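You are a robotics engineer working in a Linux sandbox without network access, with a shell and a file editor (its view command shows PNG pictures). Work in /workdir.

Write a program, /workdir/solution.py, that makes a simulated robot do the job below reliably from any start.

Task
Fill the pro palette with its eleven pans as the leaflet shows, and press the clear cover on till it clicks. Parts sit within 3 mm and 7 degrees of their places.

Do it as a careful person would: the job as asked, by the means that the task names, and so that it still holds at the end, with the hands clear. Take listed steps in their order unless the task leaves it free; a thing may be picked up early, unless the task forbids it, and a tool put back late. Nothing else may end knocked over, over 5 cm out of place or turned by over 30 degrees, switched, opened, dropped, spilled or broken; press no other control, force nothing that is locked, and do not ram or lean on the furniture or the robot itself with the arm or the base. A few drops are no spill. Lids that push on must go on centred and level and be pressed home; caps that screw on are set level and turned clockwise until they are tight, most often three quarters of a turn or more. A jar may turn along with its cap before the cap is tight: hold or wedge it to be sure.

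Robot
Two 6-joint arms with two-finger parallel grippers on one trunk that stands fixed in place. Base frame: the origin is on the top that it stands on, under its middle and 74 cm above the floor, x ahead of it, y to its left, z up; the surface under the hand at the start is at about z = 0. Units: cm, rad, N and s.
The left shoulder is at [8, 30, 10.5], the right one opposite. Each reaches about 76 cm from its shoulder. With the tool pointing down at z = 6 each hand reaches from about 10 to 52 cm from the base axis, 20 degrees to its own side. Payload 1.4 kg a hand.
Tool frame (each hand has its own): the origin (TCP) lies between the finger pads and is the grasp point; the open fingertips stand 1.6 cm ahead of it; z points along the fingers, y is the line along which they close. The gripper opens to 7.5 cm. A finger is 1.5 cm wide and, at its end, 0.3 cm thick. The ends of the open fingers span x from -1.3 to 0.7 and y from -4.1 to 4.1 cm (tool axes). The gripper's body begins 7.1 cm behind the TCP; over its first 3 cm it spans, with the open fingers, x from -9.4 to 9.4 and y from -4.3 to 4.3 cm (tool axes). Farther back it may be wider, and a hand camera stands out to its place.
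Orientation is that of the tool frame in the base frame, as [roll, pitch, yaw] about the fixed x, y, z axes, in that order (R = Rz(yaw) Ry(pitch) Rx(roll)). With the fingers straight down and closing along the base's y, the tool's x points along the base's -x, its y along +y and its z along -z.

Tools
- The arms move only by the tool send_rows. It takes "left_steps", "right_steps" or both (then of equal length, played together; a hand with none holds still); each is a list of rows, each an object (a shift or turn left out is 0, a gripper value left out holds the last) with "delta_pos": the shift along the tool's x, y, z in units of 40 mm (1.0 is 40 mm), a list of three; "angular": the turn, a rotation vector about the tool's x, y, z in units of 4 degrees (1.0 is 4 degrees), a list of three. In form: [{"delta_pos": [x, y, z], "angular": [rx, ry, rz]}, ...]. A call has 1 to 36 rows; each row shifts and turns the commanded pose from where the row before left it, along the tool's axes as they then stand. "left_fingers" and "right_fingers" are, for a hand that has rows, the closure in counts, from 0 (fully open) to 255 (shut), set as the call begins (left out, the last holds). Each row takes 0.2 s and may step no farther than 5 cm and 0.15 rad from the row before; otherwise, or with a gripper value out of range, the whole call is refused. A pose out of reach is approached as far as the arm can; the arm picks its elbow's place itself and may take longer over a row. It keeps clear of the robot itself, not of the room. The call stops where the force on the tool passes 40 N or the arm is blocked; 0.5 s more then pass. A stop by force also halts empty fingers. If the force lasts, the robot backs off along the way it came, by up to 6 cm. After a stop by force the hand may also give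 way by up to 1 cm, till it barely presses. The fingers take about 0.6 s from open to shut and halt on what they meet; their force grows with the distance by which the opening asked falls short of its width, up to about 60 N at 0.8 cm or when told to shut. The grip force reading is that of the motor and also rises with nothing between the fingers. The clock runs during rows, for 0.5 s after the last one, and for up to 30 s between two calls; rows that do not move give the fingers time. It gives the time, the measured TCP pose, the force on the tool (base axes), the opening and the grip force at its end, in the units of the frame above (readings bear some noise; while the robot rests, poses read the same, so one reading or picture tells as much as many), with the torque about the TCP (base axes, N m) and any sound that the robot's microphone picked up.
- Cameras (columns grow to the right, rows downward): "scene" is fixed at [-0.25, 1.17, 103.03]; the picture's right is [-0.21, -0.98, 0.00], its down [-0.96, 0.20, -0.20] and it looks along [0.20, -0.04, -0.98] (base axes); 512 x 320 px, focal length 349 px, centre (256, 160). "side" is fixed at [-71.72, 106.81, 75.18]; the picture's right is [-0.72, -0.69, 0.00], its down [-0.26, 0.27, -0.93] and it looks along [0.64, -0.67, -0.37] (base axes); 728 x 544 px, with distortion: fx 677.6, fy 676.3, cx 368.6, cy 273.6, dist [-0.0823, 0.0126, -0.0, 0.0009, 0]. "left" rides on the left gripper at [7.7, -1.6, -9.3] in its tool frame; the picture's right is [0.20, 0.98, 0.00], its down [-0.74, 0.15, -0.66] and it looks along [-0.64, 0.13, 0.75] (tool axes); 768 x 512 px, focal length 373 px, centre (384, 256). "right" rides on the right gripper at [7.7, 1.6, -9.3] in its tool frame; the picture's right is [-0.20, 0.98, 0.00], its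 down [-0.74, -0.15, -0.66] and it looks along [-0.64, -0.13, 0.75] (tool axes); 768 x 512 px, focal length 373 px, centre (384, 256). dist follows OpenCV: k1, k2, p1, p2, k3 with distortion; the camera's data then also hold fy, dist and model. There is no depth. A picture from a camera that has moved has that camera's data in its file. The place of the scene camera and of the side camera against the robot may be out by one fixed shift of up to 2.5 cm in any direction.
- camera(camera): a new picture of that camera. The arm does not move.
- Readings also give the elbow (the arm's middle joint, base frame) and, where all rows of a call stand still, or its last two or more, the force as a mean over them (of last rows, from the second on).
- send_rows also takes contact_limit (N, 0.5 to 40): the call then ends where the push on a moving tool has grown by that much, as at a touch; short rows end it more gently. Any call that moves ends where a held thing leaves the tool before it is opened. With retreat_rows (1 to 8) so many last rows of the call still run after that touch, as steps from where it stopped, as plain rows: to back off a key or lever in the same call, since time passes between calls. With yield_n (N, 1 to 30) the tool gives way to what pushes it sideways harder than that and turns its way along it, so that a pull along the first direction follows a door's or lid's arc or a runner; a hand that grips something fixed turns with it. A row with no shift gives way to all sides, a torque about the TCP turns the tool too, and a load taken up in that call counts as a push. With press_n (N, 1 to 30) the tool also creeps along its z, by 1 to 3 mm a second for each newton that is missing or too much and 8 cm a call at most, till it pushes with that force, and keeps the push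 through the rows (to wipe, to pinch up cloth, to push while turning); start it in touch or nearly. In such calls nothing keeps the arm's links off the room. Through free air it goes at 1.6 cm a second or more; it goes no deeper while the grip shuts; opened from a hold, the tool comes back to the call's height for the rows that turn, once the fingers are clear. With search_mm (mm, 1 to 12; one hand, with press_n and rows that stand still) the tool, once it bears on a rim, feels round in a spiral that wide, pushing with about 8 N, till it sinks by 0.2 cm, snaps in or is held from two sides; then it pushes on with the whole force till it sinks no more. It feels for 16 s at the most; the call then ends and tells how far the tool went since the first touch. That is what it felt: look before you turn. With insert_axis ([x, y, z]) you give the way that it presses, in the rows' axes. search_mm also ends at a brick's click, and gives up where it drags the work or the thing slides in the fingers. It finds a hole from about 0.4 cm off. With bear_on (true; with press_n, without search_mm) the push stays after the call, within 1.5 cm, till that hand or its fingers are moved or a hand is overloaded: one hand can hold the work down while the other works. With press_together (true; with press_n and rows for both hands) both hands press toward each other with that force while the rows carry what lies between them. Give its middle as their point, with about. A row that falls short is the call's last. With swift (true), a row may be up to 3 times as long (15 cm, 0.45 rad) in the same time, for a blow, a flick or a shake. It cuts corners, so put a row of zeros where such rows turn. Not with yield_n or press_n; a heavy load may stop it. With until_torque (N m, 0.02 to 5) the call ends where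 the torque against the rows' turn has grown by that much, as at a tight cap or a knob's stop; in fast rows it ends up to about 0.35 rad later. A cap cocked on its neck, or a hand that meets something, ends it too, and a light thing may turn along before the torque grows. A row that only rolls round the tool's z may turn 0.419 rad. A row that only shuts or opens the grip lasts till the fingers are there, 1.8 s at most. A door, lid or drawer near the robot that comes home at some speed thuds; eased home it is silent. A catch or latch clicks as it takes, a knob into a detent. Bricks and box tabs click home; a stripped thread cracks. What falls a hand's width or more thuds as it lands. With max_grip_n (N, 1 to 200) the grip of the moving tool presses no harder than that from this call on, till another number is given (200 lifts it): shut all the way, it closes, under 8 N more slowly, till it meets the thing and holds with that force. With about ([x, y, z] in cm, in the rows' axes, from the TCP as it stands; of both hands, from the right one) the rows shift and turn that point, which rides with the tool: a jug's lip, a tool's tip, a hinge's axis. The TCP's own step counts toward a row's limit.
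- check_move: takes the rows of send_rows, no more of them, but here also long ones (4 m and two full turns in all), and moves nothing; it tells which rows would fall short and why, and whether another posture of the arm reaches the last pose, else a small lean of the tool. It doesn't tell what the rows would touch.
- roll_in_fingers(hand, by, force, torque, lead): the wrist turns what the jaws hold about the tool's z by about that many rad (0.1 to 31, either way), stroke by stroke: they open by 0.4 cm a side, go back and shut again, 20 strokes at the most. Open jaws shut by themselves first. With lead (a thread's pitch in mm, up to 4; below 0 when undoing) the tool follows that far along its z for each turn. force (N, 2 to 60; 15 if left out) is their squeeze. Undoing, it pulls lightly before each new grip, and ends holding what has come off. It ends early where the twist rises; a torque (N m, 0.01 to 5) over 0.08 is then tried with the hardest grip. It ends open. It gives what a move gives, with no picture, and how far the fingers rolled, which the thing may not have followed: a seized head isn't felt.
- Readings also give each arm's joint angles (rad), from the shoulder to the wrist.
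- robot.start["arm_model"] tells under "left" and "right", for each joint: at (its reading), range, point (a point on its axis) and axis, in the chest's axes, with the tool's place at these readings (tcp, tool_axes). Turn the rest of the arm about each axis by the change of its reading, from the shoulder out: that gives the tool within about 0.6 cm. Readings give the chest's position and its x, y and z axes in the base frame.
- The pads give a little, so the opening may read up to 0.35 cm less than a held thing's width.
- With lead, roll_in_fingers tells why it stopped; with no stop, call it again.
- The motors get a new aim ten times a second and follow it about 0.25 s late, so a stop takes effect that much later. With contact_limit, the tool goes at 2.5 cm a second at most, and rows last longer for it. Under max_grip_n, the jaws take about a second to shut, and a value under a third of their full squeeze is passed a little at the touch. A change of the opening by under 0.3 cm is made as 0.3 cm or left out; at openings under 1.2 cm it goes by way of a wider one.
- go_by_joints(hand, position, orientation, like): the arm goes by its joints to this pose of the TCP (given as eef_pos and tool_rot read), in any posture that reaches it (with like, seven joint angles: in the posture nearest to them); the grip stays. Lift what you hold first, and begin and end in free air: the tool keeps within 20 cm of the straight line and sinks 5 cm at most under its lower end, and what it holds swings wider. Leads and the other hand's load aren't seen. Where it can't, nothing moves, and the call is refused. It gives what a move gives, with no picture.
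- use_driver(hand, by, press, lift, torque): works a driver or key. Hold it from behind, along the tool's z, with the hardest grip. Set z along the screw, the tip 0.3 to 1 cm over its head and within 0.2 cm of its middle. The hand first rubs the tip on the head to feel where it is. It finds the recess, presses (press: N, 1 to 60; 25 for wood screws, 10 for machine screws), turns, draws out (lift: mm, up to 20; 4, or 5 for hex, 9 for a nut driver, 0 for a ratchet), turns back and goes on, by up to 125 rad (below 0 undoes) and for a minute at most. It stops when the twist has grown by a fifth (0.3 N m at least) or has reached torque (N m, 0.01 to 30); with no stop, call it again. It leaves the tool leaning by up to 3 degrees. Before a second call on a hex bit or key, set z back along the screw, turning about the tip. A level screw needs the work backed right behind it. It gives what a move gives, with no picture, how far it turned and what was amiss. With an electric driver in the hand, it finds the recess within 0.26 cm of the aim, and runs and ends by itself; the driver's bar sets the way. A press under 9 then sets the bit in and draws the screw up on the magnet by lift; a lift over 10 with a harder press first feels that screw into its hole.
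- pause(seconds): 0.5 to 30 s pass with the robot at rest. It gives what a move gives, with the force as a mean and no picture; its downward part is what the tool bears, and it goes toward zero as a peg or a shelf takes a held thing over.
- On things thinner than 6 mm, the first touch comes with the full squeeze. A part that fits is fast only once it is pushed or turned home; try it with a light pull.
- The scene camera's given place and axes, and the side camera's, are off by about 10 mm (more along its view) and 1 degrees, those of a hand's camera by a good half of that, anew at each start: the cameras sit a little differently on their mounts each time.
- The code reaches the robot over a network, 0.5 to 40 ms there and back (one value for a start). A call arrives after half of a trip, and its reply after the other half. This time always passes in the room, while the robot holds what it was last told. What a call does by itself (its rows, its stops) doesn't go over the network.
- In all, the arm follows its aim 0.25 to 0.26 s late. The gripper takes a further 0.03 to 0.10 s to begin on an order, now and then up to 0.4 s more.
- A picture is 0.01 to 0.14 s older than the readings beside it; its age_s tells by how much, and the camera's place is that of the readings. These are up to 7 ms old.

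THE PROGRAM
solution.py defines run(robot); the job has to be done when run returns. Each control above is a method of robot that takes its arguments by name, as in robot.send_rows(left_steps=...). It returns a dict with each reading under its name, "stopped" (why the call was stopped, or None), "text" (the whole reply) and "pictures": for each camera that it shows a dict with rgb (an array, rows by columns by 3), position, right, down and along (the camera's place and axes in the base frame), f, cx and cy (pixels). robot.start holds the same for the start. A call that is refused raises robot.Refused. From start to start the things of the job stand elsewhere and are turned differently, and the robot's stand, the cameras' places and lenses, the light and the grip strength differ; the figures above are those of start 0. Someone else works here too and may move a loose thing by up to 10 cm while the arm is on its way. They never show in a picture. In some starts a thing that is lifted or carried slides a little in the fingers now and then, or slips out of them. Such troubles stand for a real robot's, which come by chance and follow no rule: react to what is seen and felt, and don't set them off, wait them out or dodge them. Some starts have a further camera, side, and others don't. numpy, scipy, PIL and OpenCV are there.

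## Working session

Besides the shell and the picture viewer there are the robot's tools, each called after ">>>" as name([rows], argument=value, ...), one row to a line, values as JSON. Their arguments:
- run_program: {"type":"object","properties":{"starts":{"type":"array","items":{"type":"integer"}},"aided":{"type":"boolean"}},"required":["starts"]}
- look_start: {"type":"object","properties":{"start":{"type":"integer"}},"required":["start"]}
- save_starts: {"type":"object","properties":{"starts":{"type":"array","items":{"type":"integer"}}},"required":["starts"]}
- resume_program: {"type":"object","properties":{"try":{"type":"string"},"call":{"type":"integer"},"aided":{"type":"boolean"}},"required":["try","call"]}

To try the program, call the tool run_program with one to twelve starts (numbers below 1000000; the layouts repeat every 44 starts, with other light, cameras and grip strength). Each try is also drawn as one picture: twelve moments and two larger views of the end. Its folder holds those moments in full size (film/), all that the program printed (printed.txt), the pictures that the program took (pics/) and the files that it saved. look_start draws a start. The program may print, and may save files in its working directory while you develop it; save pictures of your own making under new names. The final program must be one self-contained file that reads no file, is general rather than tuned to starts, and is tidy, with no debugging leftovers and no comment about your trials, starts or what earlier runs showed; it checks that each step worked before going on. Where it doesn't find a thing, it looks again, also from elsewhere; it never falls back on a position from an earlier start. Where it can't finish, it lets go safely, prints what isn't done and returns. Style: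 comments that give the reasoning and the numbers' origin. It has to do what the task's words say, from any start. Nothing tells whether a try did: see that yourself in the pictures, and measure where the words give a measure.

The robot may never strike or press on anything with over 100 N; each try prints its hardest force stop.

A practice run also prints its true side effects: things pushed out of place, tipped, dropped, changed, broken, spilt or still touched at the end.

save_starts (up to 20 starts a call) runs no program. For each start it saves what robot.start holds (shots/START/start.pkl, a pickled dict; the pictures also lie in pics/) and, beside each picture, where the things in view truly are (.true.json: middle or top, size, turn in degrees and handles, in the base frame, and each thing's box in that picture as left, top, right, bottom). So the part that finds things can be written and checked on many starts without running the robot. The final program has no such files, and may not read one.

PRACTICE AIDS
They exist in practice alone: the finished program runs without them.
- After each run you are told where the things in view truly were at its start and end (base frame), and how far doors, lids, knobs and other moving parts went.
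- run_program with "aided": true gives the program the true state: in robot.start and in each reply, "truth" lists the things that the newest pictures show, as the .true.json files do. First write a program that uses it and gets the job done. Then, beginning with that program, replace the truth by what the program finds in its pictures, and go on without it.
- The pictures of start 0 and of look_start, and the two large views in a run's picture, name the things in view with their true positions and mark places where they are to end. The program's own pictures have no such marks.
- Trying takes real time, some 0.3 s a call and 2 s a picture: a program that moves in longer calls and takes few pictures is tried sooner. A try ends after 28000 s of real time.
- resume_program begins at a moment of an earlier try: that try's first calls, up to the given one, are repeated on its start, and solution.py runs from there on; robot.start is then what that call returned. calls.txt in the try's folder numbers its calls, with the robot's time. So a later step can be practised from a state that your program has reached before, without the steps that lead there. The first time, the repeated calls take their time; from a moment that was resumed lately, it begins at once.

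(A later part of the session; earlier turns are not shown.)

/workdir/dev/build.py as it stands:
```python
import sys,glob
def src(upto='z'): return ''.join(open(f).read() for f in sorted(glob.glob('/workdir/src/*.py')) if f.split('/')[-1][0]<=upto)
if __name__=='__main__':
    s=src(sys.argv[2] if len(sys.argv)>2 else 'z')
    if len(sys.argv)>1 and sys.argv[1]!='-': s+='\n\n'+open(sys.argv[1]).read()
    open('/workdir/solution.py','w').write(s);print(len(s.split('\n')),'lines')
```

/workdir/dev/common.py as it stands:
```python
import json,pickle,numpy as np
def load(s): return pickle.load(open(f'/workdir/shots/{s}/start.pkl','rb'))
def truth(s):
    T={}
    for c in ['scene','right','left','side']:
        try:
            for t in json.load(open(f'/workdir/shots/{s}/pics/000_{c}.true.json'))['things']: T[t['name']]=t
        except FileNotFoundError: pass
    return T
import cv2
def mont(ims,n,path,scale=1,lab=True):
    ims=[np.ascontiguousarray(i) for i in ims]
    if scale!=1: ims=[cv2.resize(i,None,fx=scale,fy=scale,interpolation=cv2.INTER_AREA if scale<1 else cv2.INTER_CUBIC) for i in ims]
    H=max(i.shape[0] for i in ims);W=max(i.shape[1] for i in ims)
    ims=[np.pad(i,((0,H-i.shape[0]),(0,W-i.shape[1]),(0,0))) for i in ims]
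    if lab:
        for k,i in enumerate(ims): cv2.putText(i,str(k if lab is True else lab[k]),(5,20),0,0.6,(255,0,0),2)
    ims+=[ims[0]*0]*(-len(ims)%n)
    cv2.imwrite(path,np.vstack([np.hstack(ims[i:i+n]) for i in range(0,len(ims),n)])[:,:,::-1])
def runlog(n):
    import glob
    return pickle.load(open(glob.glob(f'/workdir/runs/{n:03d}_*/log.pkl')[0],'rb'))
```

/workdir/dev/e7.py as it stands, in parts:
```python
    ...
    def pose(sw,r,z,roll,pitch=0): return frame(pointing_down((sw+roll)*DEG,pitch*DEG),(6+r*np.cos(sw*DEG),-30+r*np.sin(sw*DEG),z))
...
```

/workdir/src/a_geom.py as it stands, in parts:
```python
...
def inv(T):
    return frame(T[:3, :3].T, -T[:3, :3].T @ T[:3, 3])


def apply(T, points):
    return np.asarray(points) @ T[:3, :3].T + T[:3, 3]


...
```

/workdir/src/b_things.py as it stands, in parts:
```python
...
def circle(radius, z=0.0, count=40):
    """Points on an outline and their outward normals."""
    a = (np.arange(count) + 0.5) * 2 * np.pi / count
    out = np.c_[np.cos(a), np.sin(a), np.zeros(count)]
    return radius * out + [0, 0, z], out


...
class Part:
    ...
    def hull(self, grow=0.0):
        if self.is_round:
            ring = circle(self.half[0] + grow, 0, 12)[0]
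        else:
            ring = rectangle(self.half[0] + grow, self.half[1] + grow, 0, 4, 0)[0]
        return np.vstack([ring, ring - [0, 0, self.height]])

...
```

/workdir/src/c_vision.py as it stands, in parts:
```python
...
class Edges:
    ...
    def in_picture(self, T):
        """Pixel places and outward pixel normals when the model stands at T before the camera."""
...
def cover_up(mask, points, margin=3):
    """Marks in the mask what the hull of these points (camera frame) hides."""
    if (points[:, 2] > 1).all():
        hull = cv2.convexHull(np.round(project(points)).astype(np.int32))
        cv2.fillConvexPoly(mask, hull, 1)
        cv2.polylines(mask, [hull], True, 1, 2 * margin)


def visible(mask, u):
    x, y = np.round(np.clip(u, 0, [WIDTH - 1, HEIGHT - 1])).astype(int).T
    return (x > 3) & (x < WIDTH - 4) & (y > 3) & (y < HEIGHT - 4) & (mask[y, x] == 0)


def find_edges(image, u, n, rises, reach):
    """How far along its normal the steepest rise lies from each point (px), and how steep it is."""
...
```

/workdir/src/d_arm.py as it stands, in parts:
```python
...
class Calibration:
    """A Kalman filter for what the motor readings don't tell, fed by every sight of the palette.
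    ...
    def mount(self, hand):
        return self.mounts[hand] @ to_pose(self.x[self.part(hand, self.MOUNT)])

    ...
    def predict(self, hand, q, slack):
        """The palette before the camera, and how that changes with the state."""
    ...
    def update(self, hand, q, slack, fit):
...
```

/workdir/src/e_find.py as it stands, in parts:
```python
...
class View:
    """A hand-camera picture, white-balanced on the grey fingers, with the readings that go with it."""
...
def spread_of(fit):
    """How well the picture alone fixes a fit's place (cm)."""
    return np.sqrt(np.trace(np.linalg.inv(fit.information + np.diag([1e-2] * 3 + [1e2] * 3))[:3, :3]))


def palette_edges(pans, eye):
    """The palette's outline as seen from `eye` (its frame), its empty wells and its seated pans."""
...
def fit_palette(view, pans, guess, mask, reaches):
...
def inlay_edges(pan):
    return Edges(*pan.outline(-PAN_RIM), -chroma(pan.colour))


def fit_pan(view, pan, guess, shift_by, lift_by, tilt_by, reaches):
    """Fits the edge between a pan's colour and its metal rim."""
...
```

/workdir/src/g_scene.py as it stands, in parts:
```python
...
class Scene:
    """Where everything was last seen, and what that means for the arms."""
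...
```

View /workdir/runs/014_start0/film.png

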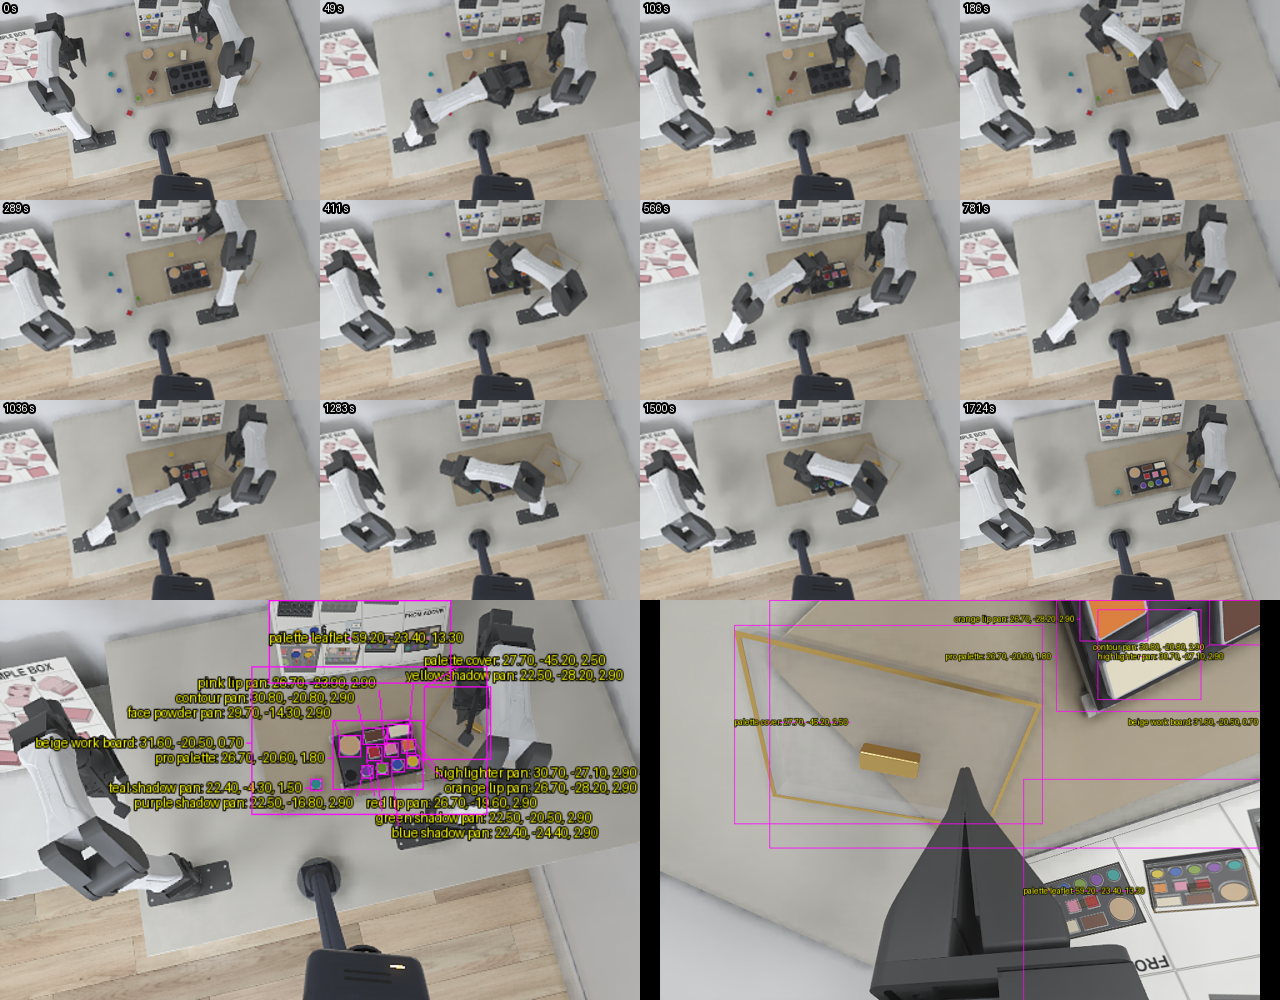

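```bash
cd /workdir && ls -la --time-style=full-iso runs/014_start0 | head -12; grep -v "line miss" runs/014_start0/printed.txt | sed -n '84,150p' | cut -c1-220; grep Setback runs/014_start0/printed.txt | sort | uniq -c
cat >> dev/common.py <<'EOF'
def runlog2(n,start=None):
    import glob
    f=open(glob.glob(f'/workdir/runs/{n:03d}_start{"*" if start is None else start}/log.pkl')[0],'rb');L=[None,None]
    while True:
        try: L.append(pickle.load(f))
        except EOFError: return L
def rgb_of(e): return cv2.imdecode(e['png'],1)
EOF
cat > dev/v3.py <<'EOF'
from common import *
import sys
n,*s=sys.argv[1].split(':');L=runlog2(int(n),s[0] if s else None);idx=[int(i) for i in sys.argv[2].split(',')]
x0,y0,x1,y1=[int(v) for v in sys.argv[3].split(',')] if len(sys.argv)>3 else (0,0,768,512)
n=int(sys.argv[4]) if len(sys.argv)>4 else 2
mont([rgb_of(L[i])[y0:y1,x0:x1] for i in idx],n,'/workdir/dev/a.png',1400/n/(x1-x0),lab=idx)
EOF
cd dev && python v3.py 14 26,33,195,196
```

```text
total 88880
drwxr-xr-x  4 agent agent     4096 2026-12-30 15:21:07.577299478 +0000 .
drwxr-xr-x 14 agent agent     4096 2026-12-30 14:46:23.145223293 +0000 ..
-rw-r--r--  1 agent agent    18677 1970-01-01 00:00:00.000000000 +0000 calls.txt
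drwxr-xr-x  2 agent agent     4096 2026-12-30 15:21:07.469299474 +0000 film
-rw-r--r--  1 agent agent  1457195 1970-01-01 00:00:00.000000000 +0000 film.png
-rw-r--r--  1 agent agent 89355723 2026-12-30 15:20:22.229297820 +0000 log.pkl
drwxr-xr-x  2 agent agent    20480 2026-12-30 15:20:22.163005236 +0000 pics
-rw-r--r--  1 agent agent    49044 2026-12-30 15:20:26.257988212 +0000 printed.txt
-rw-r--r--  1 agent agent    85806 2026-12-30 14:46:23.151416860 +0000 solution.py
[212] grip purple shadow pan at [56.   4.9  0.8] tilt 0 left pitch 29 gap 4.4 cost 2.1 relay cpu 28
[214] look 61 l [55.6  5.1  7.1]  - 
[221] look 62 l [22.2 -2.9  7.5] pal 0.88/226 s3.0 corr 0.21 0.3 held d 0.38 0.5 depth 0.85 aside 12.90 up 3.74 tilt 0.4 turn 0.0
[225] grip purple shadow pan at [22.7 -3.7  2.2] tilt 0 left pitch 0 gap 4.4 cost 0.0 relay cpu 30
[227] look 63 l [22.9 -3.7  7.1] pal 0.77/124 s2.3 corr 0.20 0.5 
[234] look 64 l [22.9 -3.7  7.3] pal 0.87/191 s2.4 corr 0.13 0.3 held d 0.17 0.7 depth 0.89 aside 12.70 up 3.20 tilt 0.7 turn 0.0
[238] grip purple shadow pan at [22.7 -3.7  2.2] tilt 0 left pitch 0 gap 4.4 cost 0.0 relay cpu 32
[240] look 65 l [22.5 -3.5  6.6]  - 
[247] look 66 l [22.6 -3.7  7.6] pal 0.87/177 s1.1 corr 0.05 0.1 held d 0.26 0.7 depth 0.91 aside 12.51 up 3.53 tilt 1.0 turn 0.0
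[251] grip purple shadow pan at [22.7 -3.7  2.2] tilt 0 left pitch 0 gap 4.4 cost 0.0 relay cpu 35
[253] look 67 l [22.7 -3.6  6.7]  - 
[260] look 68 l [22.8 -3.9  7.6] pal 0.87/194 s1.3 corr 0.10 0.2 held d 0.25 0.5 depth 0.98 aside 12.64 up 3.59 tilt 0.1 turn 0.0
[264] grip purple shadow pan at [22.7 -3.7  2.2] tilt 0 left pitch 0 gap 4.4 cost 0.0 relay cpu 37
[266] look 69 l [22.6 -3.8  6.8]  - 
[273] look 70 l [22.6 -3.6  7.3] pal 0.88/173 s0.7 corr 0.05 0.1 held d 0.27 0.3 depth 1.08 aside 12.77 up 3.38 tilt 0.1 turn 0.0
[277] grip purple shadow pan at [22.7 -3.7  2.2] tilt 0 left pitch 0 gap 4.4 cost 0.0 relay cpu 39
[279] look 71 l [22.6 -3.7  6.7]  - 
[285] look 72 l [22.7 -3.7  7.5] pal 0.90/182 s0.8 corr 0.01 0.1 held d 0.29 0.6 depth 0.99 aside 12.63 up 3.52 tilt 0.6 turn 0.0
[289] grip purple shadow pan at [22.6 -3.7  2.2] tilt 0 left pitch 0 gap 4.4 cost 0.0 relay cpu 41
[291] look 73 l [22.6 -3.8  6.7]  - 
[297] look 74 l [22.7 -3.8  7.4] pal 0.89/187 s1.1 corr 0.03 0.1 held d 0.20 0.9 depth 0.83 aside 12.58 up 3.29 tilt 0.8 turn 0.0
[301] grip teal shadow pan at [36.5 17.1  0.7] tilt 0 left pitch 8 gap 3.3 cost 2.2 direct cpu 42
[303] look 75 l [36.  17.3  6.7]  - 
[309] look 76 l [ 22.6 -12.7   8.2] pal 0.76/154 s2.9 corr 0.16 0.4 held d 0.14 0.6 depth 0.53 aside 0.48 up 3.79 tilt 0.2 turn 0.0
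[312] look 77 l [ 22.9 -12.4   5.1]  - held d 0.01 0.1 depth 0.53 aside 0.06 up 0.65 tilt 0.6 turn 0.0
Setback: the palette doesn't show under the hand
[315] look 78 l [13.8 -6.4  7.3]  - held d 0.05 0.1 depth 0.57 aside 10.99 up 2.88 tilt 0.7 turn 0.0
[319] grip teal shadow pan at [13.6 -6.7  1.4] tilt 0 left pitch 8 gap 4.4 cost 0.2 direct cpu 44
[321] look 79 l [13.6 -6.7  7.1] pal 0.91/155 s3.2 corr 0.12 0.1 
[328] look 80 l [ 23.2 -12.3   7.8] pal 0.81/174 s2.4 corr 0.14 0.2 held d 0.39 1.0 depth 0.85 aside 0.35 up 3.78 tilt 1.7 turn 0.0
[331] look 81 l [ 22.9 -12.    4.7]  - held d 0.09 1.0 depth 0.91 aside 0.30 up 0.72 tilt 1.5 turn 0.0
Setback: the palette doesn't show under the hand
[334] look 82 l [13.4 -6.5  7.1] pal 0.92/136 s1.8 corr 0.12 0.2 held d 0.01 0.8 depth 0.92 aside 11.12 up 3.12 tilt 1.1 turn 0.0
[338] grip teal shadow pan at [13.6 -6.7  1.4] tilt 0 left pitch 8 gap 4.4 cost 0.2 direct cpu 47
[340] look 83 l [13.7 -6.4  6.7] pal 0.85/164 s1.7 corr 0.06 0.2 
[346] look 84 l [ 23.1 -12.2   7.9] pal 0.80/162 s2.2 corr 0.10 0.2 held d 0.22 0.7 depth 0.78 aside 0.24 up 3.75 tilt 1.1 turn 0.0
[349] look 85 l [ 22.8 -12.3   4.9]  - held d 0.02 0.3 depth 0.79 aside 0.08 up 0.76 tilt 0.6 turn 0.0
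Setback: the palette doesn't show under the hand
[352] look 86 l [13.4 -6.6  7.4] pal 0.88/137 s2.0 corr 0.10 0.2 held d 0.09 0.5 depth 0.86 aside 11.15 up 3.34 tilt 0.6 turn 0.0
[356] grip teal shadow pan at [13.6 -6.7  1.4] tilt 0 left pitch 8 gap 4.4 cost 0.2 direct cpu 49
[358] look 87 l [13.8 -6.5  6.8] pal 0.85/193 s2.9 corr 0.15 0.4 
[364] look 88 l [ 22.9 -12.5   7.9] pal 0.80/163 s1.8 corr 0.05 0.2 held d 0.19 0.6 depth 0.77 aside 0.13 up 3.75 tilt 0.8 turn 0.0
[367] look 89 l [ 22.8 -12.4   5. ]  - held d 0.05 0.4 depth 0.81 aside 0.17 up 0.87 tilt 0.7 turn 0.0
Setback: the palette doesn't show under the hand
[370] look 90 l [13.7 -6.5  7. ] pal 0.88/138 s2.1 corr 0.12 0.2 held d 0.02 0.9 depth 0.79 aside 10.99 up 2.84 tilt 1.0 turn 0.0
[374] grip teal shadow pan at [13.6 -6.7  1.4] tilt 0 left pitch 8 gap 4.4 cost 0.2 direct cpu 52
[376] look 91 l [13.5 -6.7  6.7] pal 0.75/189 s4.5 corr 0.17 0.1 
[382] look 92 l [ 23.1 -12.3   8. ] pal 0.90/223 s1.1 corr 0.08 0.2 held d 0.30 0.4 depth 0.92 aside 0.23 up 3.94 tilt 1.0 turn 0.0
[385] look 93 l [ 23.  -12.5   4.7] pal 0.94/156 s4.1 corr 0.17 0.1 held d 0.05 0.4 depth 0.95 aside 0.01 up 0.73 tilt 0.4 turn 0.0
[388] look 94 l [ 23.  -12.6   4.4] pal 0.96/152 s1.9 corr 0.07 0.1 held d 0.02 0.1 depth 0.97 aside 0.04 up 0.38 tilt 0.3 turn 0.0
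[389]     send_rows {'press_n': 10, 'search_mm': 3} None the left tool went since the first touch: [-0.02, -0.01, 0.01]
[390] look 95 l [ 23.1 -12.5   4.4] pal 0.93/153 s3.0 corr 0.14 0.2 held d 0.01 0.0 depth 0.97 aside 0.05 up 0.40 tilt 2.9 turn 0.0
[394] look 96 l [ 23.3 -12.6   5.3] pal 0.93/189 s5.3 corr 0.24 0.3 held d 0.02 0.0 depth 0.96 aside 0.24 up 1.30 tilt 0.2 turn 0.0
[400] look 97 l [ 23.  -12.5   4.4] pal 0.95/154 s2.5 corr 0.07 0.2 held d 0.08 0.5 depth 1.02 aside 0.10 up 0.44 tilt 0.3 turn 0.0
[401]     send_rows {'press_n': 10, 'search_mm': 3} None the left tool went since the first touch: [0.01, -0.01, 0.0]
[402] look 98 l [ 23.  -12.5   4.4] pal 0.92/161 s3.5 corr 0.17 0.3 held d 0.04 0.2 depth 0.99 aside 0.03 up 0.40 tilt 2.6 turn 0.0
[406] look 99 l [ 23.  -12.6   4.5] pal 0.95/152 s3.1 corr 0.17 0.1 held d 0.00 0.1 depth 0.99 aside 0.11 up 0.59 tilt 0.3 turn 0.0
[411] look 100 l [ 23.  -12.6   4.4] pal 0.95/153 s1.1 corr 0.04 0.1 held d 0.02 0.0 depth 0.97 aside 0.03 up 0.39 tilt 0.4 turn 0.0
[412]     send_rows {'press_n': 10, 'search_mm': 3} None the left tool went since the first touch: [0.01, -0.01, 0.0]
[413] look 101 l [ 23.  -12.6   4.4] pal 0.93/162 s3.2 corr 0.18 0.3 held d 0.06 0.3 depth 1.02 aside 0.04 up 0.43 tilt 2.9 turn 0.0
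[417] look 102 l [ 23.  -12.8   4.9] pal 0.92/172 s2.9 corr 0.08 0.1 held d 0.05 0.3 depth 0.98 aside 0.17 up 0.89 tilt 0.4 turn 0.0
[423] look 103 l [ 23.  -12.6   4.4] pal 0.95/153 s2.8 corr 0.13 0.1 held d 0.00 0.2 depth 0.98 aside 0.06 up 0.40 tilt 0.3 turn 0.0
[424]     send_rows {'press_n': 10, 'search_mm': 3} None the left tool went since the first touch: [-0.02, -0.01, 0.0]
[425] look 104 l [ 23.1 -12.6   4.3] pal 0.94/158 s3.2 corr 0.16 0.2 held d 0.01 0.1 depth 0.99 aside 0.05 up 0.40 tilt 2.1 turn 0.0
Setback: the teal shadow pan didn't go into its seat
[429] look 105 l [13.5 -6.6  7. ] pal 0.85/123 s2.2 corr 0.10 0.2 held d 0.02 0.4 depth 0.98 aside 11.36 up 3.08 tilt 0.2 turn 0.0
[433] grip teal shadow pan at [13.7 -6.9  1.4] tilt 0 left pitch 8 gap 4.4 cost 0.2 direct cpu 56
      1 Setback: the fingers didn't get down beside the purple shadow pan
     14 Setback: the palette doesn't show under the hand
      2 Setback: the teal shadow pan didn't go into its seat
```

View /workdir/dev/a.png

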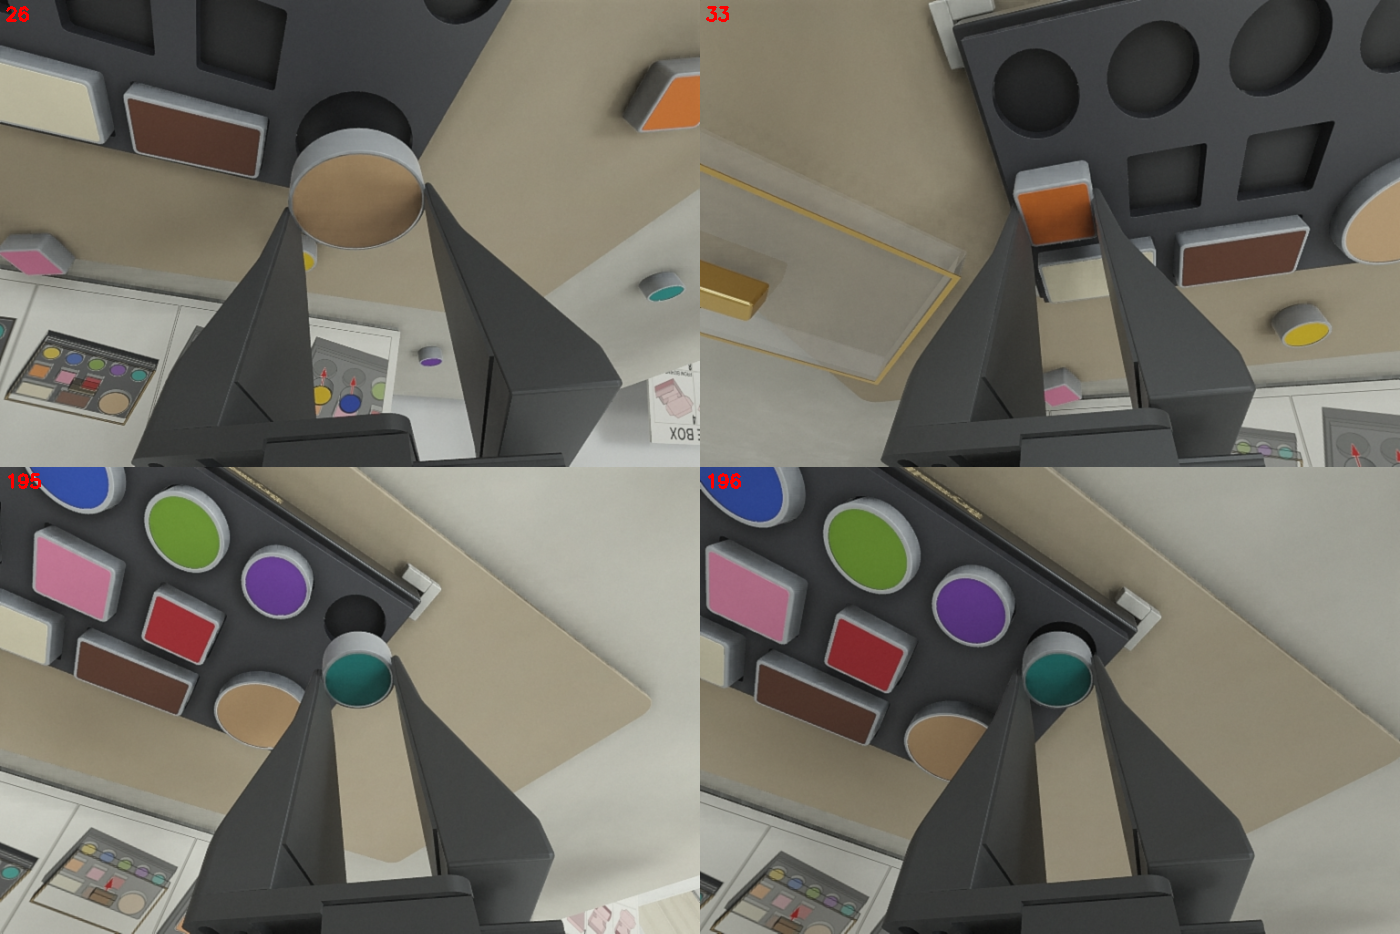

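```bash
cd /workdir/dev && cat > rl.py <<'EOF'
from build import src
from common import *
import types,sys
exec(src());np.set_printoptions(precision=2,suppress=True,linewidth=170)
def view_of(e):
    cal=Calibration();cal.__dict__.update(pickle.loads(e['cal']))
    arm=types.SimpleNamespace(hand=e['hand'],calibration=cal,q=e['q'],slack=e['slack'],gap=e['gap']);v=View(arm,rgb_of(e))
    sc=Scene(cal);sc.leaflet=e['leaflet']
    for p,s in zip(sc.pans,e['seated']): p.seated=s
    return v,sc
def draw(v,image,mask,edges,T,k=1,im=None,weakest=2):
    im=cv2.resize(np.clip(v.image,0,255).astype(np.uint8),None,fx=k,fy=k,interpolation=cv2.INTER_CUBIC) if im is None else im
    u,n=edges.in_picture(T);keep=visible(mask,u);u,n=u[keep],n[keep]
    o,s=find_edges(image,u,n,edges.rises[keep],2)
    for a,b,c,d in zip(u,n,o,s):
        cv2.circle(im,tuple(np.round(((a+.5)*k-.5)*16).astype(int)),20,(0,255,0) if abs(c)<.8 and d>weakest else (255,0,0) if d>weakest else (0,128,255),-1,cv2.LINE_AA,4)
    return im
EOF
cat > t11.py <<'EOF'
from rl import *
L=runlog2(14);ims=[]
for i in (94,195):
    e=L[i];v,sc=view_of(e);g=sc.calibration.predict(v.hand,v.q,v.slack)[0];p=[p for p in sc.pans if p.name==e['held']][0]
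    m=v.mask.copy();H=inv(sc.calibration.mount(v.hand))@e['hold'];cover_up(m,apply(H,p.hull(.15)))
    f=fit_palette(v,sc.pans,g,m,(7,4,2,2));print(f.match,f.seen,spread_of(f))
    im=draw(v,v.image,m,palette_edges(sc.pans,inv(g)[:3,3]),f.pose,2);im=draw(v,v.linear,v.mask,inlay_edges(p),H,2,im);ims.append(im[:620])
mont(ims,1,'a.png',.95)
# range bias of seated pans
R={}
for i,e in enumerate(L):
    if not e or not any(e['seated']): continue
    v,sc=view_of(e);g=sc.calibration.predict(v.hand,v.q,v.slack)[0]
    f=fit_palette(v,sc.pans,g,v.mask,(7,4,2,2))
    if f.seen<150 or f.match<.7: continue
    for p in sc.pans:
        if p.seated:
            G=f.pose@p.seat;h=fit_pan(v,p,G,1,1,.015,(4,3,2,2))
            if h.match>.9 and h.seen>=38:
                r=np.linalg.norm(G[:3,3]);R.setdefault((v.hand,p.name),[]).append((r,(np.linalg.norm(h.pose[:3,3])/r-1)*100))
for k,a in sorted(R.items()): a=np.array(a);print(k,len(a),'range',a[:,0].mean().round(1),'bias %',a[:,1].mean().round(2),a[:,1].std().round(2))
EOF
python t11.py
```

```text
0.9671052631578947 152 0.01372664585876753
0.6641221374045801 131 0.015608968407152037
('left', 'contour pan') 2 range 24.8 bias % 0.96 0.96
('left', 'green shadow pan') 12 range 21.3 bias % 1.7 0.42
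('left', 'orange lip pan') 2 range 30.4 bias % -1.3 1.11
('left', 'pink lip pan') 8 range 22.1 bias % -0.97 1.03
('left', 'red lip pan') 8 range 18.9 bias % -0.54 0.64
('right', 'blue shadow pan') 4 range 25.0 bias % 1.02 0.22
('right', 'contour pan') 14 range 17.6 bias % -0.31 0.25
('right', 'face powder pan') 11 range 18.9 bias % 0.52 0.2
('right', 'green shadow pan') 9 range 20.2 bias % 0.58 0.44
('right', 'highlighter pan') 10 range 20.0 bias % 0.11 0.14
('right', 'orange lip pan') 20 range 18.1 bias % -0.95 0.18
('right', 'pink lip pan') 9 range 19.2 bias % -0.76 0.38
('right', 'purple shadow pan') 3 range 22.2 bias % 1.14 0.23
('right', 'red lip pan') 8 range 20.6 bias % -1.49 0.41
('right', 'yellow shadow pan') 5 range 24.4 bias % 1.43 0.51
```

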